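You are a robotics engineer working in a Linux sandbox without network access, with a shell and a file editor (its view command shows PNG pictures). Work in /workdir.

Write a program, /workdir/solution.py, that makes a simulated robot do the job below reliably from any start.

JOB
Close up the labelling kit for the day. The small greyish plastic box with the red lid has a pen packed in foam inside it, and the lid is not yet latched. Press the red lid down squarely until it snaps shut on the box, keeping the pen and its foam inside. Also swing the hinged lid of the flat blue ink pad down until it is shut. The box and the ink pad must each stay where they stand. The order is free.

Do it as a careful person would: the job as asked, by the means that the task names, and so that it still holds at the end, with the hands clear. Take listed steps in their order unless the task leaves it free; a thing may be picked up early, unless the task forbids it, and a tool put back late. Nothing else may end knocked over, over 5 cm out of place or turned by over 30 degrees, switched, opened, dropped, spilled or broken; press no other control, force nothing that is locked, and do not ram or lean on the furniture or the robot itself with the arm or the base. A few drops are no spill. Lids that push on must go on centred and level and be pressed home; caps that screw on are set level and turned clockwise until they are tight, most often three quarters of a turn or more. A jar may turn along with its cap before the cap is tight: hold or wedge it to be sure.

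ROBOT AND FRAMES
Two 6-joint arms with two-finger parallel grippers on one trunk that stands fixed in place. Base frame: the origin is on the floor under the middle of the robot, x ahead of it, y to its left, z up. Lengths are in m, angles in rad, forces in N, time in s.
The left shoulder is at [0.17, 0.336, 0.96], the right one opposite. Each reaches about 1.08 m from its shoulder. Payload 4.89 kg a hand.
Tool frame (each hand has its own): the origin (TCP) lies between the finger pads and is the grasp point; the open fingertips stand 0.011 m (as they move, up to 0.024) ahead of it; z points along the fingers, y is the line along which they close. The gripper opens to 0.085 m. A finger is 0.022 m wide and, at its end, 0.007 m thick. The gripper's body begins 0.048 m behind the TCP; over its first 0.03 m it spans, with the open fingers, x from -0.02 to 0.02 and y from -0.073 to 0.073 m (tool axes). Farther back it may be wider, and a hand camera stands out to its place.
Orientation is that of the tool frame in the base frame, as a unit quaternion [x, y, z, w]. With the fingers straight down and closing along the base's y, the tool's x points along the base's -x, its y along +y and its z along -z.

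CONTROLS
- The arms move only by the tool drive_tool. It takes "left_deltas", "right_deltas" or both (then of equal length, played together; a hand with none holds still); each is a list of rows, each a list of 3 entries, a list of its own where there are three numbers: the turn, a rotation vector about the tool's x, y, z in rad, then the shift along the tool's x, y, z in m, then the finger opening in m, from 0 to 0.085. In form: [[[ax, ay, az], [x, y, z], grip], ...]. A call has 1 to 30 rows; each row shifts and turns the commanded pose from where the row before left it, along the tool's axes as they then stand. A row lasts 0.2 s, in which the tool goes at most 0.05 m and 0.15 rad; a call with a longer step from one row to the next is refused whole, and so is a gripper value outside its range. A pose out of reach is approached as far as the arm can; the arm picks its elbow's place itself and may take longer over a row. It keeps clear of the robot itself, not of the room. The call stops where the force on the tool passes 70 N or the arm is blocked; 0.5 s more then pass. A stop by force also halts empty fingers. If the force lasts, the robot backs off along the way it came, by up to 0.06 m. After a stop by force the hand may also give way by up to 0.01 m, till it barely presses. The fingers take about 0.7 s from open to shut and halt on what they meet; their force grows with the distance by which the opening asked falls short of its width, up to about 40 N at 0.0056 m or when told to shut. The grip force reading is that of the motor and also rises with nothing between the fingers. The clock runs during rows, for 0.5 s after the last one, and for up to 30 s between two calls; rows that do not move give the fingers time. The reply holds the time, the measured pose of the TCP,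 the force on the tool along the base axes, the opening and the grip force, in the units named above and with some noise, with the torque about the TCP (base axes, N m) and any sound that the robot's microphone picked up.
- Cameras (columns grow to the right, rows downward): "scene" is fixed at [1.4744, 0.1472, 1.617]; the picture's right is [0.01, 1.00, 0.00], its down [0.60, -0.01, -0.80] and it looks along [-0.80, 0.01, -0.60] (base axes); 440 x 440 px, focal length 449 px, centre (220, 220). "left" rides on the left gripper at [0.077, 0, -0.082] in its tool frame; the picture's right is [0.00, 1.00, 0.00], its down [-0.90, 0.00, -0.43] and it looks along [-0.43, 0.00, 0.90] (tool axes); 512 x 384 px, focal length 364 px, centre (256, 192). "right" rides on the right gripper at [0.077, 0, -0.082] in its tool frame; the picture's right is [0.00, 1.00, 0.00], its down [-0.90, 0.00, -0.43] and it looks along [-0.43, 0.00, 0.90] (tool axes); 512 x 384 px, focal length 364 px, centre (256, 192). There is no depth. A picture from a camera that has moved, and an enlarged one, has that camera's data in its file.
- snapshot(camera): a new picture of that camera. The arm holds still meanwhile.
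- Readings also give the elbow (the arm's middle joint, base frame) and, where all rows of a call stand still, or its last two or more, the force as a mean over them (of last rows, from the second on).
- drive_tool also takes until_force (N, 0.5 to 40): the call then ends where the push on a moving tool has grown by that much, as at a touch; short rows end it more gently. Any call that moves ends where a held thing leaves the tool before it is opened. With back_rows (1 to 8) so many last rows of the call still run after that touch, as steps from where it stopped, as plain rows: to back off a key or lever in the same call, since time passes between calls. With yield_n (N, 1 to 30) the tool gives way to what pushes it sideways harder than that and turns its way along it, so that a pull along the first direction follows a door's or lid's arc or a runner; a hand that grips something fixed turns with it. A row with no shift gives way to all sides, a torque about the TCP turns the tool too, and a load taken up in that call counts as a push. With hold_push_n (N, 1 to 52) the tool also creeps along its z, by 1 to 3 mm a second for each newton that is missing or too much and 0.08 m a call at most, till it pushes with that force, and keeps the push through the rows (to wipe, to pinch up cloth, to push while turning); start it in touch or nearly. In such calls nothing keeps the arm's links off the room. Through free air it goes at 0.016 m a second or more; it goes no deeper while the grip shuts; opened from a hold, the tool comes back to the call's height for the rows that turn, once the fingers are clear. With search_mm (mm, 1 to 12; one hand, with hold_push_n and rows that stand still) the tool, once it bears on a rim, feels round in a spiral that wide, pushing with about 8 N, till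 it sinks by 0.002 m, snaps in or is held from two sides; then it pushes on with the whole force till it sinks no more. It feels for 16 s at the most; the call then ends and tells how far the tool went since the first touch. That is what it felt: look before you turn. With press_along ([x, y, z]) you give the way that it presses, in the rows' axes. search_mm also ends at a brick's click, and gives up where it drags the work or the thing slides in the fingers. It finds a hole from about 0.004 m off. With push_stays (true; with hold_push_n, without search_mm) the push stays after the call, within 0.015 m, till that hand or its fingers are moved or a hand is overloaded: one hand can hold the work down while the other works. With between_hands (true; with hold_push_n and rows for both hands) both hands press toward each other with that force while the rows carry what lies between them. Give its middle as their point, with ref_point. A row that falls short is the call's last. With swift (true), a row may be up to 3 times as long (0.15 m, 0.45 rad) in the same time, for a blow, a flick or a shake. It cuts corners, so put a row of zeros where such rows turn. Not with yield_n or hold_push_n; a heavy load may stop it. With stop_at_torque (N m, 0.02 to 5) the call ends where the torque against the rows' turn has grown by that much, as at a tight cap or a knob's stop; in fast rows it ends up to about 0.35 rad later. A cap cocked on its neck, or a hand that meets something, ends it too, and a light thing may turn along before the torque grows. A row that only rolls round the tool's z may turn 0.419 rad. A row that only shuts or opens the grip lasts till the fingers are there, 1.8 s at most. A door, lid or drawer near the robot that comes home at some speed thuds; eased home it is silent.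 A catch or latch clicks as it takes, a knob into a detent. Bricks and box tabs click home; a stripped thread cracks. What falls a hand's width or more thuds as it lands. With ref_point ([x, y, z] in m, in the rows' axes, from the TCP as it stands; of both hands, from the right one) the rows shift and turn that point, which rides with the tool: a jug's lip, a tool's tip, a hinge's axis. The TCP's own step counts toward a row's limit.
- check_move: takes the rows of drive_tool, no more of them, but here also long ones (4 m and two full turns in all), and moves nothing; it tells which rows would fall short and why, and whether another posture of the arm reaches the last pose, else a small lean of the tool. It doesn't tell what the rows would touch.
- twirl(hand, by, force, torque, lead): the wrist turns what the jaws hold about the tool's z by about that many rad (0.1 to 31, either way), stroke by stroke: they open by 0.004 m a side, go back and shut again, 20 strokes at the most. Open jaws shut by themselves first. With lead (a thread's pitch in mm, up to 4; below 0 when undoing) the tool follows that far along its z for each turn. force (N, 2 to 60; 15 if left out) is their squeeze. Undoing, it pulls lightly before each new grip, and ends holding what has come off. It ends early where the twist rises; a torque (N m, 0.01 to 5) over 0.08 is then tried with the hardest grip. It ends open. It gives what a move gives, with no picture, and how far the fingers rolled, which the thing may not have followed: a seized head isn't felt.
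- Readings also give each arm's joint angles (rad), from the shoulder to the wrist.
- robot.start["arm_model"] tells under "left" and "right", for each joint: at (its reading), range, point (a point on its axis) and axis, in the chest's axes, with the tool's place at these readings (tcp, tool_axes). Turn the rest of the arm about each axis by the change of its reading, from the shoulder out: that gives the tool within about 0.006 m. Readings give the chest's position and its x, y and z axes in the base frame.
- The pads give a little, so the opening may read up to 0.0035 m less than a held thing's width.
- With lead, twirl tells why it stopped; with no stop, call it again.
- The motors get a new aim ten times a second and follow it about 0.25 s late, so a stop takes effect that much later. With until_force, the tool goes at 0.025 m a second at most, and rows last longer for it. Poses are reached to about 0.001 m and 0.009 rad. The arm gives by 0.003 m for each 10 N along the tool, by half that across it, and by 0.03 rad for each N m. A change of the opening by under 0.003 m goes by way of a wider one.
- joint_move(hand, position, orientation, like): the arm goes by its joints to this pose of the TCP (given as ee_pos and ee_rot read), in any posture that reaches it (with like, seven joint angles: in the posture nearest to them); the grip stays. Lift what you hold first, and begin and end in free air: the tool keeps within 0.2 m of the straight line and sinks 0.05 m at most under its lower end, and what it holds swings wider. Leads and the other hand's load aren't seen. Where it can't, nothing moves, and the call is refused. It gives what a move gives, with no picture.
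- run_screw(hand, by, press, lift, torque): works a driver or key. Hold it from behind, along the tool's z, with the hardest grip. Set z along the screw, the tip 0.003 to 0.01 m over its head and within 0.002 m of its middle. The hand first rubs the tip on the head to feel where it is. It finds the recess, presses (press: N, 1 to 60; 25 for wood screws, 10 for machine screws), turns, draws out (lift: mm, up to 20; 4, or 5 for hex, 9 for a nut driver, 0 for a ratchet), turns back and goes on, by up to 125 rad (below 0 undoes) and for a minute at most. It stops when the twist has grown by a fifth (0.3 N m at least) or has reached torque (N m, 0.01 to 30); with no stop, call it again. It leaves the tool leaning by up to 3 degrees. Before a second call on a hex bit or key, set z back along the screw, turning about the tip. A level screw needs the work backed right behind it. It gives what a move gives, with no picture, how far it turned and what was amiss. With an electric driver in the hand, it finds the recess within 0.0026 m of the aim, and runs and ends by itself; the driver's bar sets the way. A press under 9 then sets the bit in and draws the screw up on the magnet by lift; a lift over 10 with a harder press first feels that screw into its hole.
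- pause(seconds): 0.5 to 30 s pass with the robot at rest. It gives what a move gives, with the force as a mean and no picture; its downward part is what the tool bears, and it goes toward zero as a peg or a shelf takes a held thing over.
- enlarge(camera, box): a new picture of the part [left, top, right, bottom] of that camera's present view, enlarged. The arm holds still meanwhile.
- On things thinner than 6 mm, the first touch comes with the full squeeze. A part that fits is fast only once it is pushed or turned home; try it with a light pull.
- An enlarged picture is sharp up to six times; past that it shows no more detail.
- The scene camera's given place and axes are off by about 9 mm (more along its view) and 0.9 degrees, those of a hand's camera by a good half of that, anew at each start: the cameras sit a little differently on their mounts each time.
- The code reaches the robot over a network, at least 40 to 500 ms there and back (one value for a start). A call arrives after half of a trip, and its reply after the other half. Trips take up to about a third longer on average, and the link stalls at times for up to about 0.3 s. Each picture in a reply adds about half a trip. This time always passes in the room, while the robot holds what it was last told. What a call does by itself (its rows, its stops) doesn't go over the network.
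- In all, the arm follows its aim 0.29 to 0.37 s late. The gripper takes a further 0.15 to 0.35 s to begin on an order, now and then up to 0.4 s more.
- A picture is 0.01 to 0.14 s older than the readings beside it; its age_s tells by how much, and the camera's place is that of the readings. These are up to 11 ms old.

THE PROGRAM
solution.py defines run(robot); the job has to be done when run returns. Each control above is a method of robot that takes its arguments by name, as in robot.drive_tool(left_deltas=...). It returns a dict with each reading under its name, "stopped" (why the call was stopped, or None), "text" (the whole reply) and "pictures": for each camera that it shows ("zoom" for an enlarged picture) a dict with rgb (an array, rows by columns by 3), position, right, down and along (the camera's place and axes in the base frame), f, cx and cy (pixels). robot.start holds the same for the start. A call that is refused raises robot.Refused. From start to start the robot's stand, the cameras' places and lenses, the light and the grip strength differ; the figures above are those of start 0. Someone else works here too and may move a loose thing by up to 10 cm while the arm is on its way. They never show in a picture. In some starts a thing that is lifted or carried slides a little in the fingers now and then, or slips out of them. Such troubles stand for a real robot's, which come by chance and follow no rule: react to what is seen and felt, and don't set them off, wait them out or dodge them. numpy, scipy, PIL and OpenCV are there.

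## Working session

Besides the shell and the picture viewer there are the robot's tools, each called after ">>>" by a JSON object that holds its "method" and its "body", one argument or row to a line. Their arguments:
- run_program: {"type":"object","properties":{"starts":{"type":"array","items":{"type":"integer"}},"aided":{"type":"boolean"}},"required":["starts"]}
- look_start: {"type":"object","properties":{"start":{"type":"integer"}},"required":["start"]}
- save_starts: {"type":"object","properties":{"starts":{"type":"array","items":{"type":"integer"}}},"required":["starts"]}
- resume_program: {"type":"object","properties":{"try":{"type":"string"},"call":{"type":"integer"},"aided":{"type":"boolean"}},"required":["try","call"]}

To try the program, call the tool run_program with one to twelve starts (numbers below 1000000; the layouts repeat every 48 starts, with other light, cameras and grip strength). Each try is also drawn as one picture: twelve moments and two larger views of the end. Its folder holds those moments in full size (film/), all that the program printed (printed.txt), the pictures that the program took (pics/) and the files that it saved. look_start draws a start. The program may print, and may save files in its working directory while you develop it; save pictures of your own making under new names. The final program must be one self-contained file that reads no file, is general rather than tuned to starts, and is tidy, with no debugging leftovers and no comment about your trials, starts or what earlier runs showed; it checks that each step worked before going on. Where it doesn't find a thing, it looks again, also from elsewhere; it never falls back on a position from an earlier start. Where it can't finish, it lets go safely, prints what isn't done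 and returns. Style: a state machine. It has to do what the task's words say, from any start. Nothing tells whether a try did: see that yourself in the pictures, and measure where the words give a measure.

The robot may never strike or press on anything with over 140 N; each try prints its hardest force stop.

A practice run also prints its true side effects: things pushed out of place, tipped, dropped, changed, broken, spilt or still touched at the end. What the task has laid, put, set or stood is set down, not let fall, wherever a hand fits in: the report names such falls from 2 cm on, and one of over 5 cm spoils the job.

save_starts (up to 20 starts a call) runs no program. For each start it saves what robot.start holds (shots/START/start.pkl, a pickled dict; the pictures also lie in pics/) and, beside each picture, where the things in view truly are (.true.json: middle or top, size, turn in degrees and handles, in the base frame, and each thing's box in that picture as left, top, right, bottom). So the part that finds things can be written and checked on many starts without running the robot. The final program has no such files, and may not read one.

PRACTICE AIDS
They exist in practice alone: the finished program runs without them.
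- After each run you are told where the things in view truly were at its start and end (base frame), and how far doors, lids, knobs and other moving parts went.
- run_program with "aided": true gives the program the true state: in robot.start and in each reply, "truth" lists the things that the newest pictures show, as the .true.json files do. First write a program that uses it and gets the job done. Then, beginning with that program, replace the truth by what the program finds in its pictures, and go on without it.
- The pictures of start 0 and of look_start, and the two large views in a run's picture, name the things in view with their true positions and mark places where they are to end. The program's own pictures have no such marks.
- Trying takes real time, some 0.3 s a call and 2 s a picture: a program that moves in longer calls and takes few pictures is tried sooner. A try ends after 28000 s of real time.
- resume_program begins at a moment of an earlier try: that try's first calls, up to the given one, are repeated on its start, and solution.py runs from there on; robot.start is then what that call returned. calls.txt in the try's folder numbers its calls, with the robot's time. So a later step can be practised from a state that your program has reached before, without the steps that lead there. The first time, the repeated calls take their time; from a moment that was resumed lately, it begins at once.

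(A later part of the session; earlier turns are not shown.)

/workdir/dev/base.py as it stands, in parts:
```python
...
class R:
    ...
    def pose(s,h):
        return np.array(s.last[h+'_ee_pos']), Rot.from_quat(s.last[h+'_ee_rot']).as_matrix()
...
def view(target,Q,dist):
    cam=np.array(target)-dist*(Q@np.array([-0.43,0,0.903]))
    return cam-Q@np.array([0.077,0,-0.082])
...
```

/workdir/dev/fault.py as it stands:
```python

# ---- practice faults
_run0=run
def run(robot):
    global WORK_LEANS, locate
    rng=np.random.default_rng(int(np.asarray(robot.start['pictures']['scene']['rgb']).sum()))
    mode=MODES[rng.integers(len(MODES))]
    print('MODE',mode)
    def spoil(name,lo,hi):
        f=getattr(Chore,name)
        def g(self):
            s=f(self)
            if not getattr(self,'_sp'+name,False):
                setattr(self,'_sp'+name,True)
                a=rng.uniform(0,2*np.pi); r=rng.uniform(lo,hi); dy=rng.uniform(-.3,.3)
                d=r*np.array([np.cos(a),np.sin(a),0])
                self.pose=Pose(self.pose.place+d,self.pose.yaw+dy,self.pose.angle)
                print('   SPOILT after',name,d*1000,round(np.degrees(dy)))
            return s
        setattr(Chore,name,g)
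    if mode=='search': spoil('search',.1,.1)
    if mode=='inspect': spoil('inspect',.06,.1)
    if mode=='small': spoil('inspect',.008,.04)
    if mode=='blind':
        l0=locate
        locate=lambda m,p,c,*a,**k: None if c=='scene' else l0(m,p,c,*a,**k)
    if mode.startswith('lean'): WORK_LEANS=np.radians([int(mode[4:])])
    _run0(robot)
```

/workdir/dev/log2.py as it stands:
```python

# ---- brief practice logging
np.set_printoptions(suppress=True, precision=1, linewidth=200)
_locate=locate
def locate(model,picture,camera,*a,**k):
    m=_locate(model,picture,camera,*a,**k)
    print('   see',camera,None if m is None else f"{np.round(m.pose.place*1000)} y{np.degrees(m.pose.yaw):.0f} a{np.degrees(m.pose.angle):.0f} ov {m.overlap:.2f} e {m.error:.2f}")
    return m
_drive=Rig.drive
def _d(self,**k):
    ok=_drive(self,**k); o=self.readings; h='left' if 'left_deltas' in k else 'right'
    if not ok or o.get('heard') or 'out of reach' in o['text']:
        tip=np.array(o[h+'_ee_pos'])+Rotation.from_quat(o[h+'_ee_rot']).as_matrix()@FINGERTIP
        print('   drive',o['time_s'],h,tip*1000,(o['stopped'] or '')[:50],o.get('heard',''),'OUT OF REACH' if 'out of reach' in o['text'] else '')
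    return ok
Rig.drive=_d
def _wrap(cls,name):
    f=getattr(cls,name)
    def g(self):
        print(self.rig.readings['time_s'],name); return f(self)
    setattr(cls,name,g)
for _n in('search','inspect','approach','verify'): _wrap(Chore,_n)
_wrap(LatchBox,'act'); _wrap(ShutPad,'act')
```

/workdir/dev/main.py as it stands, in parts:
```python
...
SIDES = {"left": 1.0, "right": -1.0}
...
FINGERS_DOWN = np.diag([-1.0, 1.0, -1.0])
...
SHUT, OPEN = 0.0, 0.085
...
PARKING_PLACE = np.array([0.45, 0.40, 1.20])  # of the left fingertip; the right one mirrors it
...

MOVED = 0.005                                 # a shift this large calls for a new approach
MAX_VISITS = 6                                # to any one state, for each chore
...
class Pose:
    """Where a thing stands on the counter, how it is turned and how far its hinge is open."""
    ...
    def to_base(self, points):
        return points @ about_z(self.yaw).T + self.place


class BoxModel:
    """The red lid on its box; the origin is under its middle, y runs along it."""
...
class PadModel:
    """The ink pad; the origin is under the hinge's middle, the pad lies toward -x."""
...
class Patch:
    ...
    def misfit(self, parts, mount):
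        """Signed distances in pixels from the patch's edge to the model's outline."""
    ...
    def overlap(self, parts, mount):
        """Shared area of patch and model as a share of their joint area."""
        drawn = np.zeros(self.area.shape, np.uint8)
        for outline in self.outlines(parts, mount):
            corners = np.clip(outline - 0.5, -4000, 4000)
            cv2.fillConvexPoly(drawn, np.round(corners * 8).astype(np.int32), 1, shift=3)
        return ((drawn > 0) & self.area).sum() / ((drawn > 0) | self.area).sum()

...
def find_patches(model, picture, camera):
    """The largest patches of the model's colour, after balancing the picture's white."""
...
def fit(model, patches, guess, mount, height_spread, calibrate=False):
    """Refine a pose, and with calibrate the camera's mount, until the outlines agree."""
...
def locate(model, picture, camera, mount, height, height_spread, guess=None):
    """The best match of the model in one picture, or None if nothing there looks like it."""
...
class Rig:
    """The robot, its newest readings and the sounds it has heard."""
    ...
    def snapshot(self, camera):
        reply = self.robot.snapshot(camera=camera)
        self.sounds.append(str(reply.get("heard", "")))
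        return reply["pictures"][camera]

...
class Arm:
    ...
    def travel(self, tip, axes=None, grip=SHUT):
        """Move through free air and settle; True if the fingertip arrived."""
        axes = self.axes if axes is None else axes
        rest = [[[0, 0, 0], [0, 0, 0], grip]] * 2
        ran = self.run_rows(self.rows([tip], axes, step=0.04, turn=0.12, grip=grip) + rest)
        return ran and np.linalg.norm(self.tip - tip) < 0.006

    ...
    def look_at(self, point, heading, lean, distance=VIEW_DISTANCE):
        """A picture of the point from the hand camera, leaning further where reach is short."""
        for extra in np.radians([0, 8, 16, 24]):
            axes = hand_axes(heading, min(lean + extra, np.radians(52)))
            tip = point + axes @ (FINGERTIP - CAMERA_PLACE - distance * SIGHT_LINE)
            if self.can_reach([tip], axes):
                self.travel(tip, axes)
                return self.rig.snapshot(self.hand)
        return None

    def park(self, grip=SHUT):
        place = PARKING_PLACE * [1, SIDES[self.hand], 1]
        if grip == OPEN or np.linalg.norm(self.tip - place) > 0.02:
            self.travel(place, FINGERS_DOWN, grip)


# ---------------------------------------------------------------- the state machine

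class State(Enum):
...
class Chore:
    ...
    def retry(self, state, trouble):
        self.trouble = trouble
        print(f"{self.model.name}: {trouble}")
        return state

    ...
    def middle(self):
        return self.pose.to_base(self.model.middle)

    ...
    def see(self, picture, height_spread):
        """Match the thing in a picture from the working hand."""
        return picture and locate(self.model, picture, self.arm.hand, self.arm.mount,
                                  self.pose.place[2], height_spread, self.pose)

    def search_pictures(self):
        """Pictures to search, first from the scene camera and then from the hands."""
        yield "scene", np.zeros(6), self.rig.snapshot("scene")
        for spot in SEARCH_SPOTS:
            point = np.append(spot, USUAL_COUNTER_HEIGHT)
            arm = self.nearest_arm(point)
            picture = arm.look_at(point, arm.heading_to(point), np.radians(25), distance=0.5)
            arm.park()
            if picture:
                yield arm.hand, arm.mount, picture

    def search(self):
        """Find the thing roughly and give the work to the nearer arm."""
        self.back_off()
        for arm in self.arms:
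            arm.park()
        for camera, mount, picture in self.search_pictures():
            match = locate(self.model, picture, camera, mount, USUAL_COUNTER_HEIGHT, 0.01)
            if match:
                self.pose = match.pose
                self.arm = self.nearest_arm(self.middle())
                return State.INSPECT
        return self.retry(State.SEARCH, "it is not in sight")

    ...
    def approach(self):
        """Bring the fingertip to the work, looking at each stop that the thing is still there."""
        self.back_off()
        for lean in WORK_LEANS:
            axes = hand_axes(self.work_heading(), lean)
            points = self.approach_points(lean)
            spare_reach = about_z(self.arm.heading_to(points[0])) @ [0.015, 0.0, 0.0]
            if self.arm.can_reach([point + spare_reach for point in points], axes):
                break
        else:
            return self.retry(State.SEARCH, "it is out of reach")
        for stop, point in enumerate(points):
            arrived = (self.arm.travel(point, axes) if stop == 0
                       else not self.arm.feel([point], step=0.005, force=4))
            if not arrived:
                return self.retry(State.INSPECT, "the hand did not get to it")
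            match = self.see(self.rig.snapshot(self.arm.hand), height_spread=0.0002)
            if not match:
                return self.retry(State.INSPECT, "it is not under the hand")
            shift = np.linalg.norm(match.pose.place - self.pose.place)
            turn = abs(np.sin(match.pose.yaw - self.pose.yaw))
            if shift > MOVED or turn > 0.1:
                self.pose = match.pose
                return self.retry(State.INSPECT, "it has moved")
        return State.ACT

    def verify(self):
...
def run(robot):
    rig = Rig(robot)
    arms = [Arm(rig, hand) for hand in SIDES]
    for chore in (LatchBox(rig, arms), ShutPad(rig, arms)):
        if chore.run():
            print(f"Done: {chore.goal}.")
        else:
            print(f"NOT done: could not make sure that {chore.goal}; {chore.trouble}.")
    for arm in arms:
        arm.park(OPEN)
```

View /workdir/dev/m.png

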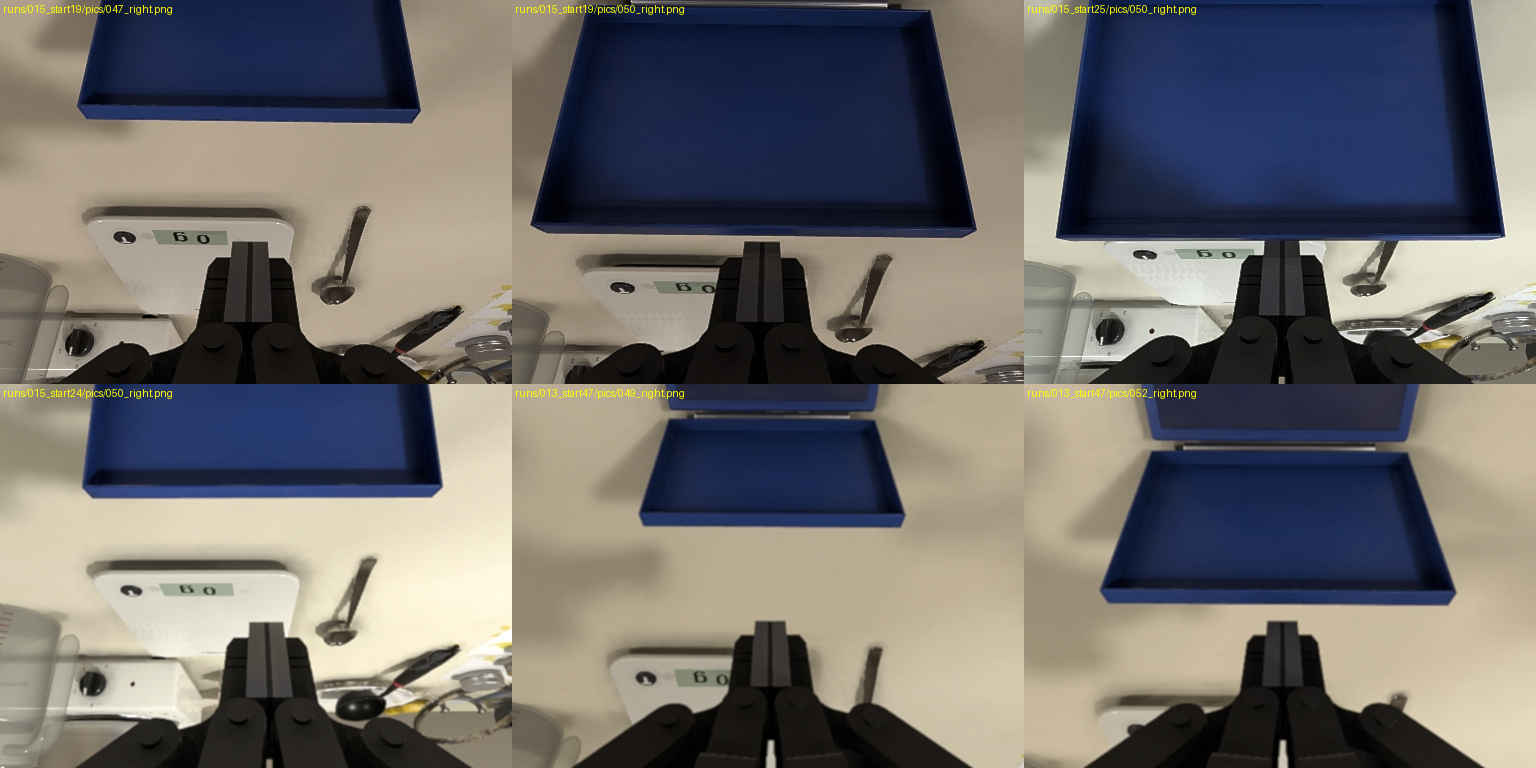

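```bash
cd /workdir && python3 - <<'E'
s=open('dev/main.py').read()
old=s[s.index("            match = self.see(self.rig.snapshot(self.arm.hand), height_spread=0.0002)\n            if not match:\n                return self.retry(State.INSPECT, \"it is not under the hand\")"):s.index("        return State.ACT\n")]
new='''            picture = self.rig.snapshot(self.arm.hand)
            if not self.is_in_place(picture):
                match = self.see(picture, height_spread=0.0002)
                self.pose = match.pose if match else self.pose
                return self.retry(State.INSPECT, "it is not where it was measured")
'''
s=s.replace(old,new)
s=s.replace('''    def search_pictures(self):''','''    def is_in_place(self, picture):
        """Whether a picture from the working hand shows the outline where the pose puts it."""
        parts, mount = self.model.parts(self.pose), self.arm.mount
        pixel_size = np.linalg.norm(self.middle() - picture["position"]) / picture["f"]
        return any(patch.overlap(parts, mount) > 0.7
                   and np.percentile(abs(patch.misfit(parts, mount)), 85) * pixel_size < MOVED
                   for patch in find_patches(self.model, picture, self.arm.hand))

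    def search_pictures(self):''')
s=s.replace("MOVED = 0.005                                 # a shift this large calls for a new approach","MOVED = 0.010                                 # a shift this large calls for a new inspection")
open('dev/main.py','w').write(s)
E
cat > dev/place_eval.py <<'E'
import sys,glob,json,numpy as np
from PIL import Image
sys.path.insert(0,'dev')
import main as M
np.set_printoptions(suppress=True,precision=1,linewidth=200)
def load(f):
    j=json.load(open(f[:-4]+'.json')); 
    p={k:(np.array(v) if isinstance(v,list) else v) for k,v in j.items()}
    p['rgb']=np.array(Image.open(f).convert('RGB')); return p
if __name__=='__main__':
    print(json.load(open('runs/015_start19/pics/047_right.json')))
E
python3 dev/place_eval.py
```

```text
{'position': [0.6995, -0.2198, 1.0718], 'right': [-0.0055, 1.0, -0.0022], 'down': [0.5949, 0.005, 0.8038], 'along': [0.8038, 0.0032, -0.5949], 'f': 364.1, 'cx': 256.0, 'cy': 192.0, 'age_s': 0.03}
```

```bash
cd /workdir && cat > dev/place_eval.py <<'E'
import sys,glob,json,numpy as np
from PIL import Image
from multiprocessing import Pool
sys.path.insert(0,'dev')
import main as M
np.set_printoptions(suppress=True,precision=1,linewidth=200)
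def load(f):
    j=json.load(open(f[:-4]+'.json')); 
    p={k:(np.array(v) if isinstance(v,list) else v) for k,v in j.items()}
    p['rgb']=np.array(Image.open(f).convert('RGB')); return p
def metric(model,pose,mount,pic,cam):
    parts=model.parts(pose); px=np.linalg.norm(pose.to_base(model.middle)-pic['position'])/pic['f']
    r=[(p.overlap(parts,mount),np.percentile(abs(p.misfit(parts,mount)),85)*px*1000) for p in M.find_patches(model,pic,cam)]
    return max(r) if r else (0,99)
def one(d):
    out=d
    for model,cam,n in((M.BoxModel(),'left',1),(M.PadModel(),'right',2)):
        fs=sorted(glob.glob(f'{d}/pics/*_{cam}.png'))[1:]
        if 'start24' in d and cam=='right': n=1
        ms=[M.locate(model,load(f),cam,np.zeros(6),0.9,0.01) for f in fs[:4]]
        m=M.fit(model,[x.patches[0] for x in ms],min(ms,key=lambda x:x.cost).pose,np.zeros(6),0.05,True)
        for f in fs[4:4+n]:
            pic=load(f); o,e=metric(model,m.pose,m.mount,pic,cam)
            def ok(sh):
                c=0
                for a in np.arange(8)*np.pi/4:
                    oo,ee=metric(model,M.Pose(m.pose.place+sh*np.array([np.cos(a),np.sin(a),0]),m.pose.yaw,m.pose.angle),m.mount,pic,cam)
                    c+= oo>.7 and ee<10
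                return c
            out+=f' | {o:.2f} {e:4.1f} pass@10/15/20 {ok(.01)}{ok(.015)}{ok(.02)}'
    return out
if __name__=='__main__':
    ds=sorted(glob.glob('runs/013_*'))+[f'runs/015_start{k}' for k in(19,20,22,24,25)]
    with Pool(4) as p:
        for r in p.map(one,ds): print(r)
E
time OMP_NUM_THREADS=1 python3 dev/place_eval.py
```

```text
runs/013_start1 | 0.98  1.1 pass@10/15/20 200 | 0.92  1.8 pass@10/15/20 300 | 0.95  2.0 pass@10/15/20 210
runs/013_start14 | 0.97  1.4 pass@10/15/20 400 | 0.94  1.9 pass@10/15/20 400 | 0.94  2.4 pass@10/15/20 300
runs/013_start21 | 0.98  1.5 pass@10/15/20 300 | 0.93  1.9 pass@10/15/20 200 | 0.95  2.2 pass@10/15/20 200
runs/013_start26 | 0.97  1.5 pass@10/15/20 300 | 0.92  1.7 pass@10/15/20 400 | 0.92  2.4 pass@10/15/20 300
runs/013_start3 | 0.95  2.9 pass@10/15/20 300 | 0.94  1.7 pass@10/15/20 400 | 0.95  2.2 pass@10/15/20 300
runs/013_start33 | 0.97  1.5 pass@10/15/20 200 | 0.92  2.9 pass@10/15/20 400 | 0.91  3.4 pass@10/15/20 500
runs/013_start4 | 0.98  1.0 pass@10/15/20 200 | 0.90  3.7 pass@10/15/20 300 | 0.88  4.8 pass@10/15/20 410
runs/013_start40 | 0.98  1.4 pass@10/15/20 000 | 0.94  1.6 pass@10/15/20 200 | 0.95  1.9 pass@10/15/20 110
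runs/013_start47 | 0.99  1.0 pass@10/15/20 100 | 0.90  3.3 pass@10/15/20 400 | 0.92  4.3 pass@10/15/20 500
runs/013_start5 | 0.97  2.0 pass@10/15/20 100 | 0.93  2.2 pass@10/15/20 500 | 0.95  2.7 pass@10/15/20 511
runs/013_start7 | 0.98  1.3 pass@10/15/20 200 | 0.95  1.1 pass@10/15/20 500 | 0.96  1.5 pass@10/15/20 520
runs/013_start9 | 0.97  1.5 pass@10/15/20 400 | 0.90  3.8 pass@10/15/20 300 | 0.90  5.0 pass@10/15/20 400
runs/015_start19 | 0.98  1.2 pass@10/15/20 500 | 0.95  2.2 pass@10/15/20 300 | 0.92  4.9 pass@10/15/20 200
runs/015_start20 | 0.97  1.4 pass@10/15/20 500 | 0.94  2.1 pass@10/15/20 610 | 0.96  2.0 pass@10/15/20 410
runs/015_start22 | 0.98  1.1 pass@10/15/20 400 | 0.97  0.8 pass@10/15/20 300 | 0.95  1.1 pass@10/15/20 210
runs/015_start24 | 0.97  1.7 pass@10/15/20 520 | 0.88  4.5 pass@10/15/20 510
runs/015_start25 | 0.97  2.0 pass@10/15/20 410 | 0.94  1.9 pass@10/15/20 400 | 0.97  2.2 pass@10/15/20 400
real	0m17.618s
user	0m32.388s
sys	0m1.473s
```

```bash
cd /workdir && python3 - <<'E'
s=open('dev/main.py').read()
def rep(a,b):
    global s
    assert s.count(a)==1,a
    s=s.replace(a,b)
rep('''                self.travel(tip, axes)
                return self.rig.snapshot(self.hand)
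''','''                return self.rig.snapshot(self.hand) if self.travel(tip, axes) else None
''')
rep('''    def park(self, grip=SHUT):
        place = PARKING_PLACE * [1, SIDES[self.hand], 1]
        if grip == OPEN or np.linalg.norm(self.tip - place) > 0.02:
            self.travel(place, FINGERS_DOWN, grip)
''','''    def park(self, grip=SHUT):
        """Go back beside the trunk, clear of the counter and of the scene camera's view."""
        place = PARKING_PLACE * [1, SIDES[self.hand], 1]
        if grip == OPEN or np.linalg.norm(self.tip - place) > 0.02:
            self.travel(place, FINGERS_DOWN, grip)
        return np.linalg.norm(self.tip - place) <= 0.02
''')
rep('''        for arm in self.arms:
            arm.park()
        for camera''','''        if not all([arm.park() for arm in self.arms]):
            return self.retry(State.SEARCH, "a hand did not get out of the way")
        for camera''')
rep('''    for arm in arms:
        arm.park(OPEN)''','''    for arm in arms:
        if not arm.park(OPEN):
            print(f"NOT done: the {arm.hand} hand did not get back to its parking place.")''')
rep('''        """Match the thing in a picture from the working hand."""
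        return picture and locate(self.model, picture, self.arm.hand, self.arm.mount,
                                  self.pose.place[2], height_spread, self.pose)
''','''        """The thing's match in a picture from the working hand, or None."""
        if picture is None:
            return None
        return locate(self.model, picture, self.arm.hand, self.arm.mount,
                      self.pose.place[2], height_spread, self.pose)
''')
rep('''            if picture:
                yield''','''            if picture is not None:
                yield''')
open('dev/main.py','w').write(s)
E
cat > dev/log3.py <<'E'

_last={}
def _s(self,camera):
    reply=self.robot.snapshot(camera=camera); self.sounds.append(str(reply.get("heard","")))
    for t in reply.get('truth',[]) or []:
        if t['name'] in('lid','pen','sponge'):
            v=(t.get('centre'),t.get('tilt'),t.get('foot_top_z'))
            if _last.get(t['name'])!=v: print('      TRUE',t['name'],v)
            _last[t['name']]=v
    return reply["pictures"][camera]
Rig.snapshot=_s
locate=_locate
E
(cat dev/main.py dev/log2.py dev/log3.py dev/fault.py; echo "MODES=['lean28','lean36','inspect','small']") > solution.py; python3 -c "import solution"
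```

```text
(no output)
```

>>> {"method": "run_program", "body": {
  "starts": [24,19,25,27,28,29,30,31],
  "aided": true
}}

```text
start 24: the program ran to its end; ended at 129 s after 82 calls; force stops 0; side effects: none; picture: runs/016_start24/film.png
truly, at the start (base frame, m): food box middle [0.82, 0.1, 0.931], turned -90.0 degrees; ink pad lid middle [0.776, -0.22, 0.943], turned to 105.1 degrees (shut 0.0, open 180.0); ink pad middle [0.724, -0.22, 0.907], turned -90.0 degrees
truly, at the end (base frame, m): food box middle [0.82, 0.1, 0.931], turned -90.0 degrees; ink pad lid middle [0.722, -0.22, 0.914], turned to -0.0 degrees (shut 0.0, open 180.0); ink pad middle [0.724, -0.22, 0.907], turned -90.0 degrees
truly, parts that move: ink pad lid turns from 0 (shut) to 180 (open) degrees: 105.1 at the start, -0 to 105.1 on the way, -0 at the end; kitchen scale tare button slides from 0 (shut) to 2 (open) mm: -0 at the start, -0 to -0 on the way, -0 at the end; right stock cupboard door turns from 0 (shut) to 108 (open) degrees: 0 at the start, 0 to 0 on the way, 0 at the end
MODE inspect
0.0 search
5.1 inspect
      TRUE lid ([0.819, 0.1, 0.959], 1, [0.95, 0.968])
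      TRUE sponge ([0.88, 0.065, 0.917], None, None)
      TRUE pen ([0.82, 0.1, 0.911], 1, [0.906, 0.916])
   SPOILT after inspect [21.6 96.9  0. ] 11
20.7 approach
box: it is not where it was measured
24.7 inspect
41.2 approach
45.0 act
   drive 49.6 left [818.3 102.1 964. ] stopped in row 15 (left hand): the force on the to snap 
52.2 verify
      TRUE lid ([0.82, 0.1, 0.96], 1, [0.951, 0.969])
Done: the red lid is latched on the box.
57.4 search
61.5 inspect
      TRUE pen ([0.821, 0.1, 0.914], 1, [0.909, 0.919])
   SPOILT after inspect [-85.1  44.9   0. ] -16
77.6 approach
ink pad: it is not where it was measured
81.3 inspect
97.4 approach
104.8 act
   drive 117.4 right [ 705.6 -220.2  915.3] stopped in row 23 (right hand): the force on the t  
117.4 verify
Done: the ink pad is shut.

start 19: the program ran to its end; ended at 107 s after 82 calls; force stops 0; side effects: none; picture: runs/016_start19/film.png
truly, at the start (base frame, m): food box middle [0.82, 0.1, 0.931], turned -90.0 degrees; ink pad lid middle [0.776, -0.22, 0.943], turned to 105.1 degrees (shut 0.0, open 180.0); ink pad middle [0.724, -0.22, 0.907], turned -90.0 degrees; lid middle [0.819, 0.1, 0.959], turned -90.0 degrees; pen middle [0.82, 0.1, 0.911], turned -90.0 degrees
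truly, at the end (base frame, m): food box middle [0.821, 0.099, 0.931], turned -90.0 degrees; ink pad lid middle [0.722, -0.22, 0.914], turned to -0.0 degrees (shut 0.0, open 180.0); ink pad middle [0.724, -0.22, 0.907], turned -90.0 degrees
truly, parts that move: ink pad lid turns from 0 (shut) to 180 (open) degrees: 105.1 at the start, -0 to 105.1 on the way, -0 at the end; kitchen scale tare button slides from 0 (shut) to 2 (open) mm: -0 at the start, -0 to -0 on the way, -0 at the end; right stock cupboard door turns from 0 (shut) to 108 (open) degrees: 0 at the start, 0 to 0 on the way, 0 at the end
MODE inspect
0.0 search
5.0 inspect
      TRUE lid ([0.819, 0.1, 0.959], 1, [0.95, 0.968])
      TRUE sponge ([0.88, 0.065, 0.917], None, None)
      TRUE pen ([0.82, 0.1, 0.911], 1, [0.906, 0.916])
   SPOILT after inspect [-68.5 -39.9   0. ] -15
17.5 approach
box: it is not where it was measured
20.4 inspect
33.1 approach
36.1 act
   drive 40.0 left [822.1  98.4 964.1] stopped in row 15 (left hand): the force on the to snap 
42.5 verify
      TRUE lid ([0.82, 0.099, 0.96], 1, [0.951, 0.969])
Done: the red lid is latched on the box.
46.9 search
50.6 inspect
      TRUE pen ([0.821, 0.099, 0.914], 1, [0.908, 0.919])
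   SPOILT after inspect [-87.1 -15.5   0. ] 0
63.3 approach
ink pad: it is not where it was measured
66.4 inspect
78.5 approach
84.6 act
   drive 96.6 right [ 705.7 -220.3  915.3] stopped in row 23 (right hand): the force on the t  
96.6 verify
Done: the ink pad is shut.

start 25: the program ran to its end; ended at 95 s after 82 calls; force stops 0; side effects: none; picture: runs/016_start25/film.png
truly, at the start (base frame, m): food box middle [0.87, 0.2, 0.931], turned -90.0 degrees; ink pad lid middle [0.826, -0.12, 0.943], turned to 105.1 degrees (shut 0.0, open 180.0); ink pad middle [0.774, -0.12, 0.907], turned -90.0 degrees; lid middle [0.869, 0.2, 0.959], turned -90.0 degrees
truly, at the end (base frame, m): food box middle [0.87, 0.2, 0.931], turned -90.0 degrees; ink pad lid middle [0.772, -0.12, 0.914], turned to -0.0 degrees (shut 0.0, open 180.0)
truly, parts that move: ink pad lid turns from 0 (shut) to 180 (open) degrees: 105.1 at the start, -0 to 105.1 on the way, -0 at the end; kitchen scale tare button slides from 0 (shut) to 2 (open) mm: -0 at the start, -0 to -0 on the way, -0 at the end
MODE small
0.0 search
4.4 inspect
      TRUE lid ([0.869, 0.2, 0.959], 1, [0.95, 0.968])
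      TRUE sponge ([0.93, 0.165, 0.917], None, None)
      TRUE pen ([0.87, 0.2, 0.911], 1, [0.906, 0.916])
   SPOILT after inspect [-25.1  23.4   0. ] 7
15.0 approach
box: it is not where it was measured
17.6 inspect
28.4 approach
31.0 act
   drive 34.7 left [869.7 198.8 964.2] stopped in row 15 (left hand): the force on the to snap 
37.0 verify
      TRUE lid ([0.87, 0.2, 0.96], 1, [0.951, 0.969])
Done: the red lid is latched on the box.
41.0 search
44.0 inspect
      TRUE pen ([0.87, 0.2, 0.913], 1, [0.908, 0.918])
   SPOILT after inspect [-2.9 14.8  0. ] 16
55.6 approach
ink pad: it is not where it was measured
58.3 inspect
69.0 approach
74.3 act
   drive 85.5 right [ 755.6 -121.2  915.4] stopped in row 21 (right hand): the force on the t  
85.5 verify
Done: the ink pad is shut.

start 27: the program ran to its end; ended at 78 s after 51 calls; force stops 0; side effects: none; picture: runs/016_start27/film.png
truly, at the start (base frame, m): food box middle [0.82, 0.15, 0.931], turned -90.0 degrees; ink pad lid middle [0.776, -0.17, 0.943], turned to 105.1 degrees (shut 0.0, open 180.0); ink pad middle [0.724, -0.17, 0.907], turned -90.0 degrees; kitchen scale tare button middle [0.969, -0.275, 0.919], slid to -0.0 (shut 0.0, open 0.002)
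truly, at the end (base frame, m): food box middle [0.821, 0.149, 0.931], turned -90.0 degrees; ink pad lid middle [0.722, -0.17, 0.914], turned to -0.0 degrees (shut 0.0, open 180.0)
truly, parts that move: ink pad lid turns from 0 (shut) to 180 (open) degrees: 105.1 at the start, -0 to 105.1 on the way, -0 at the end; kitchen scale tare button slides from 0 (shut) to 2 (open) mm: -0 at the start, -0 to -0 on the way, -0 at the end; right stock cupboard door turns from 0 (shut) to 108 (open) degrees: 0 at the start, 0 to 0 on the way, 0 at the end
MODE lean28
0.0 search
4.8 inspect
      TRUE lid ([0.819, 0.15, 0.959], 1, [0.95, 0.968])
      TRUE sponge ([0.88, 0.115, 0.917], None, None)
      TRUE pen ([0.82, 0.15, 0.911], 1, [0.906, 0.916])
17.6 approach
20.6 act
   drive 24.5 left [821.4 148.6 963.6] stopped in row 14 (left hand): the force on the to  
   drive 27.0 left [821.6 148.5 963.3]  snap 
27.0 verify
      TRUE lid ([0.82, 0.149, 0.96], 1, [0.951, 0.969])
      TRUE sponge ([0.88, 0.114, 0.917], None, None)
Done: the red lid is latched on the box.
31.2 search
34.8 inspect
      TRUE pen ([0.821, 0.149, 0.914], 1, [0.908, 0.919])
48.6 approach
54.9 act
   drive 67.6 right [ 705.3 -169.5  915.2] stopped in row 23 (right hand): the force on the t  
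67.6 verify
Done: the ink pad is shut.

start 28: the program ran to its end; ended at 70 s after 52 calls; force stops 0; side effects: none; picture: runs/016_start28/film.png
truly, at the start (base frame, m): food box middle [0.92, 0.15, 0.931], turned -90.0 degrees; ink pad lid middle [0.876, -0.17, 0.943], turned to 105.1 degrees (shut 0.0, open 180.0); lid middle [0.919, 0.15, 0.959], turned -90.0 degrees; pen middle [0.92, 0.15, 0.911], turned -90.0 degrees; ink pad middle [0.824, -0.17, 0.907], turned -90.0 degrees
truly, at the end (base frame, m): food box middle [0.919, 0.15, 0.931], turned -90.0 degrees; ink pad lid middle [0.822, -0.17, 0.914], turned to -0.0 degrees (shut 0.0, open 180.0)
truly, parts that move: ink pad lid turns from 0 (shut) to 180 (open) degrees: 105.1 at the start, -0 to 105.1 on the way, -0 at the end; kitchen scale tare button slides from 0 (shut) to 2 (open) mm: -0 at the start, -0 to -0 on the way, -0 at the end
MODE lean36
0.0 search
4.4 inspect
      TRUE lid ([0.919, 0.15, 0.959], 1, [0.95, 0.968])
      TRUE sponge ([0.98, 0.115, 0.917], None, None)
      TRUE pen ([0.92, 0.15, 0.911], 1, [0.906, 0.916])
15.3 approach
17.7 act
   drive 21.5 left [922.7 150.2 964.2] stopped in row 16 (left hand): the force on the to snap 
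23.8 verify
      TRUE lid ([0.919, 0.15, 0.96], 1, [0.951, 0.969])
Done: the red lid is latched on the box.
27.4 search
31.0 inspect
      TRUE pen ([0.92, 0.15, 0.913], 1, [0.908, 0.918])
42.6 approach
47.9 act
   drive 60.8 right [ 804.5 -167.6  915.3] stopped in row 23 (right hand): the force on the t  
60.8 verify
Done: the ink pad is shut.

start 29: the program ran to its end; ended at 108 s after 82 calls; force stops 0; side effects: none; picture: runs/016_start29/film.png
truly, at the start (base frame, m): food box middle [0.87, 0.15, 0.931], turned -90.0 degrees; ink pad lid middle [0.826, -0.17, 0.943], turned to 105.1 degrees (shut 0.0, open 180.0); lid middle [0.869, 0.15, 0.959], turned -90.0 degrees; pen middle [0.87, 0.15, 0.911], turned -90.0 degrees; ink pad middle [0.774, -0.17, 0.907], turned -90.0 degrees
truly, at the end (base frame, m): food box middle [0.87, 0.149, 0.931], turned -90.0 degrees; ink pad lid middle [0.772, -0.17, 0.914], turned to -0.0 degrees (shut 0.0, open 180.0)
truly, parts that move: ink pad lid turns from 0 (shut) to 180 (open) degrees: 105.1 at the start, -0 to 105.1 on the way, -0 at the end; kitchen scale tare button slides from 0 (shut) to 2 (open) mm: -0 at the start, -0 to -0 on the way, -0 at the end; left hot plate heat dial turns from 210 (shut) to 0 (open) degrees: 210 at the start, 210 to 210 on the way, 210 at the end; right stock cupboard door turns from 0 (shut) to 108 (open) degrees: 0 at the start, 0 to 0 on the way, 0 at the end
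MODE small
0.0 search
4.6 inspect
      TRUE lid ([0.869, 0.15, 0.959], 1, [0.95, 0.968])
      TRUE pen ([0.87, 0.15, 0.911], 1, [0.906, 0.916])
      TRUE sponge ([0.93, 0.115, 0.917], None, None)
   SPOILT after inspect [ -8.2 -11.5   0. ] -6
17.0 approach
box: it is not where it was measured
19.9 inspect
32.5 approach
35.5 act
   drive 39.4 left [870.1 148.1 963.8] stopped in row 15 (left hand): the force on the to  
   drive 41.8 left [869.9 148.3 963.4]  snap 
41.8 verify
      TRUE lid ([0.87, 0.149, 0.96], 1, [0.951, 0.969])
      TRUE pen ([0.87, 0.149, 0.914], 1, [0.908, 0.919])
Done: the red lid is latched on the box.
46.3 search
50.0 inspect
   SPOILT after inspect [ 16.4 -13.7   0. ] 13
63.1 approach
ink pad: it is not where it was measured
66.3 inspect
78.9 approach
85.0 act
   drive 97.2 right [ 756.6 -171.4  915.5] stopped in row 24 (right hand): the force on the t  
97.2 verify
Done: the ink pad is shut.

start 30: the program ran to its end; ended at 99 s after 82 calls; force stops 0; side effects: none; picture: runs/016_start30/film.png
truly, at the start (base frame, m): food box middle [0.82, 0.15, 0.931], turned -90.0 degrees; ink pad lid middle [0.776, -0.17, 0.943], turned to 105.1 degrees (shut 0.0, open 180.0); lid middle [0.819, 0.15, 0.959], turned -90.0 degrees; pen middle [0.82, 0.15, 0.911], turned -90.0 degrees; ink pad middle [0.724, -0.17, 0.907], turned -90.0 degrees; sponge middle [0.88, 0.115, 0.917]
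truly, at the end (base frame, m): food box middle [0.821, 0.149, 0.931], turned -90.0 degrees; ink pad lid middle [0.722, -0.17, 0.914], turned to -0.0 degrees (shut 0.0, open 180.0)
truly, parts that move: ink pad lid turns from 0 (shut) to 180 (open) degrees: 105.1 at the start, -0 to 105.1 on the way, -0 at the end; kitchen scale tare button slides from 0 (shut) to 2 (open) mm: -0 at the start, -0 to -0 on the way, -0 at the end; left hot plate heat dial turns from 210 (shut) to 0 (open) degrees: 210 at the start, 210 to 210 on the way, 210 at the end
MODE inspect
0.0 search
4.5 inspect
      TRUE lid ([0.819, 0.15, 0.959], 1, [0.95, 0.968])
      TRUE pen ([0.82, 0.15, 0.911], 1, [0.906, 0.916])
      TRUE sponge ([0.88, 0.115, 0.917], None, None)
   SPOILT after inspect [14.6 89.9  0. ] -3
15.6 approach
box: it is not where it was measured
18.4 inspect
29.9 approach
32.5 act
   drive 36.1 left [820.2 152.9 964. ] stopped in row 14 (left hand): the force on the to snap 
38.4 verify
      TRUE lid ([0.82, 0.149, 0.96], 1, [0.951, 0.969])
      TRUE pen ([0.821, 0.149, 0.913], 1, [0.908, 0.919])
Done: the red lid is latched on the box.
42.5 search
45.8 inspect
   SPOILT after inspect [62.4 47.7  0. ] -5
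57.3 approach
ink pad: it is not where it was measured
60.3 inspect
71.9 approach
77.4 act
   drive 88.8 right [ 704.1 -169.4  915.2] stopped in row 22 (right hand): the force on the t thud 
88.8 verify
Done: the ink pad is shut.

start 31: the program ran to its end; ended at 115 s after 84 calls; force stops 0; side effects: none; picture: runs/016_start31/film.png
truly, at the start (base frame, m): food box middle [0.92, 0.15, 0.931], turned -90.0 degrees; ink pad lid middle [0.876, -0.17, 0.943], turned to 105.1 degrees (shut 0.0, open 180.0)
truly, at the end (base frame, m): food box middle [0.921, 0.15, 0.931], turned -90.0 degrees; ink pad lid middle [0.822, -0.17, 0.914], turned to -0.0 degrees (shut 0.0, open 180.0)
truly, parts that move: ink pad lid turns from 0 (shut) to 180 (open) degrees: 105.1 at the start, -0 to 105.1 on the way, -0 at the end; kitchen scale tare button slides from 0 (shut) to 2 (open) mm: -0 at the start, -0 to -0 on the way, -0 at the end; right stock cupboard door turns from 0 (shut) to 108 (open) degrees: 0 at the start, 0 to 0 on the way, 0 at the end
MODE inspect
0.0 search
4.6 inspect
      TRUE lid ([0.919, 0.15, 0.959], 1, [0.95, 0.968])
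      TRUE sponge ([0.98, 0.115, 0.917], None, None)
      TRUE pen ([0.92, 0.15, 0.911], 1, [0.906, 0.916])
   SPOILT after inspect [-84.7  29.6   0. ] 7
18.4 approach
box: it is not where it was measured
21.6 inspect
35.2 approach
38.7 act
   drive 42.9 left [918.5 147.6 964.1] stopped in row 15 (left hand): the force on the to snap 
45.4 verify
      TRUE lid ([0.92, 0.15, 0.96], 1, [0.951, 0.969])
Done: the red lid is latched on the box.
49.8 search
53.7 inspect
   SPOILT after inspect [-93.3  32.    0. ] -8
68.4 approach
ink pad: it is not where it was measured
71.4 inspect
      TRUE pen ([0.921, 0.15, 0.914], 1, [0.908, 0.919])
85.0 approach
91.7 act
   drive 104.1 right [ 806.4 -170.8  915.4] stopped in row 22 (right hand): the force on the t  
104.1 verify
Done: the ink pad is shut.
```

```bash
cd /workdir && head -1 runs/015_start24/printed.txt; (cat dev/main.py dev/log2.py dev/log3.py dev/fault.py; echo "MODES=['blind','lean28','lean36']") > solution.py; python3 -c "import solution"
```

```text
MODE lean36
```

>>> {"method": "run_program", "body": {
  "starts": [24,19,25],
  "aided": true
}}

```text
start 24: the program ran to its end; ended at 89 s after 52 calls; force stops 0; side effects: none; picture: runs/017_start24/film.png
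truly, at the start (base frame, m): food box middle [0.82, 0.1, 0.931], turned -90.0 degrees; ink pad lid middle [0.776, -0.22, 0.943], turned to 105.1 degrees (shut 0.0, open 180.0); ink pad middle [0.724, -0.22, 0.907], turned -90.0 degrees
truly, at the end (base frame, m): food box middle [0.82, 0.1, 0.931], turned -90.0 degrees; ink pad lid middle [0.722, -0.22, 0.914], turned to -0.0 degrees (shut 0.0, open 180.0); ink pad middle [0.724, -0.22, 0.907], turned -90.0 degrees
truly, parts that move: ink pad lid turns from 0 (shut) to 180 (open) degrees: 105.1 at the start, -0 to 105.1 on the way, -0 at the end; kitchen scale tare button slides from 0 (shut) to 2 (open) mm: -0 at the start, -0 to -0 on the way, -0 at the end; right stock cupboard door turns from 0 (shut) to 108 (open) degrees: 0 at the start, 0 to 0 on the way, 0 at the end
MODE lean36
0.0 search
5.1 inspect
      TRUE lid ([0.819, 0.1, 0.959], 1, [0.95, 0.968])
      TRUE sponge ([0.88, 0.065, 0.917], None, None)
      TRUE pen ([0.82, 0.1, 0.911], 1, [0.906, 0.916])
20.7 approach
24.3 act
   drive 29.0 left [818.5  99.5 963.7] stopped in row 15 (left hand): the force on the to  
   drive 31.7 left [818.9  99.4 963.4]  snap 
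31.7 verify
      TRUE lid ([0.819, 0.1, 0.96], 1, [0.951, 0.969])
Done: the red lid is latched on the box.
36.5 search
40.7 inspect
      TRUE pen ([0.82, 0.1, 0.914], 1, [0.909, 0.919])
56.6 approach
64.0 act
   drive 77.8 right [ 704.1 -220.7  915.3] stopped in row 19 (right hand): the force on the t thud 
77.8 verify
Done: the ink pad is shut.

start 19: the program ran to its end; ended at 75 s after 51 calls; force stops 0; side effects: none; picture: runs/017_start19/film.png
truly, at the start (base frame, m): food box middle [0.82, 0.1, 0.931], turned -90.0 degrees; ink pad lid middle [0.776, -0.22, 0.943], turned to 105.1 degrees (shut 0.0, open 180.0); ink pad middle [0.724, -0.22, 0.907], turned -90.0 degrees; lid middle [0.819, 0.1, 0.959], turned -90.0 degrees; pen middle [0.82, 0.1, 0.911], turned -90.0 degrees
truly, at the end (base frame, m): food box middle [0.821, 0.099, 0.931], turned -90.0 degrees; ink pad lid middle [0.722, -0.22, 0.914], turned to -0.0 degrees (shut 0.0, open 180.0); ink pad middle [0.724, -0.22, 0.907], turned -90.0 degrees
truly, parts that move: ink pad lid turns from 0 (shut) to 180 (open) degrees: 105.1 at the start, -0 to 105.1 on the way, -0 at the end; kitchen scale tare button slides from 0 (shut) to 2 (open) mm: -0 at the start, -0 to -0 on the way, -0 at the end; right stock cupboard door turns from 0 (shut) to 108 (open) degrees: 0 at the start, 0 to 0 on the way, 0 at the end
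MODE lean28
0.0 search
5.0 inspect
      TRUE lid ([0.819, 0.1, 0.959], 1, [0.95, 0.968])
      TRUE sponge ([0.88, 0.065, 0.917], None, None)
      TRUE pen ([0.82, 0.1, 0.911], 1, [0.906, 0.916])
17.5 approach
20.3 act
   drive 24.2 left [821.   99.5 963.6] stopped in row 14 (left hand): the force on the to  
   drive 26.6 left [821.   99.2 963.2]  snap 
26.6 verify
      TRUE lid ([0.821, 0.099, 0.96], 1, [0.951, 0.969])
      TRUE sponge ([0.881, 0.065, 0.917], None, None)
Done: the red lid is latched on the box.
30.6 search
34.3 inspect
      TRUE pen ([0.821, 0.099, 0.914], 1, [0.908, 0.919])
47.2 approach
53.1 act
   drive 65.2 right [ 705.8 -219.4  915.1] stopped in row 22 (right hand): the force on the t  
65.2 verify
Done: the ink pad is shut.

start 25: the program ran to its end; ended at 69 s after 52 calls; force stops 0; side effects: none; picture: runs/017_start25/film.png
truly, at the start (base frame, m): food box middle [0.87, 0.2, 0.931], turned -90.0 degrees; ink pad lid middle [0.826, -0.12, 0.943], turned to 105.1 degrees (shut 0.0, open 180.0); ink pad middle [0.774, -0.12, 0.907], turned -90.0 degrees; lid middle [0.869, 0.2, 0.959], turned -90.0 degrees
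truly, at the end (base frame, m): food box middle [0.869, 0.2, 0.931], turned -90.0 degrees; ink pad lid middle [0.772, -0.12, 0.914], turned to -0.0 degrees (shut 0.0, open 180.0)
truly, parts that move: ink pad lid turns from 0 (shut) to 180 (open) degrees: 105.1 at the start, -0 to 105.1 on the way, -0 at the end; kitchen scale tare button slides from 0 (shut) to 2 (open) mm: -0 at the start, -0 to -0 on the way, -0 at the end
MODE lean36
0.0 search
4.4 inspect
      TRUE lid ([0.869, 0.2, 0.959], 1, [0.95, 0.968])
      TRUE sponge ([0.93, 0.165, 0.917], None, None)
      TRUE pen ([0.87, 0.2, 0.911], 1, [0.906, 0.916])
15.1 approach
17.4 act
   drive 21.0 left [868.  197.5 963.5] stopped in row 14 (left hand): the force on the to  
   drive 23.3 left [867.7 197.5 963. ]  snap 
23.3 verify
      TRUE lid ([0.869, 0.2, 0.96], 1, [0.951, 0.969])
Done: the red lid is latched on the box.
26.9 search
30.1 inspect
      TRUE pen ([0.87, 0.2, 0.913], 1, [0.908, 0.918])
41.7 approach
46.8 act
   drive 59.8 right [ 754.2 -120.1  915.2] stopped in row 23 (right hand): the force on the t thud 
59.8 verify
Done: the ink pad is shut.
```

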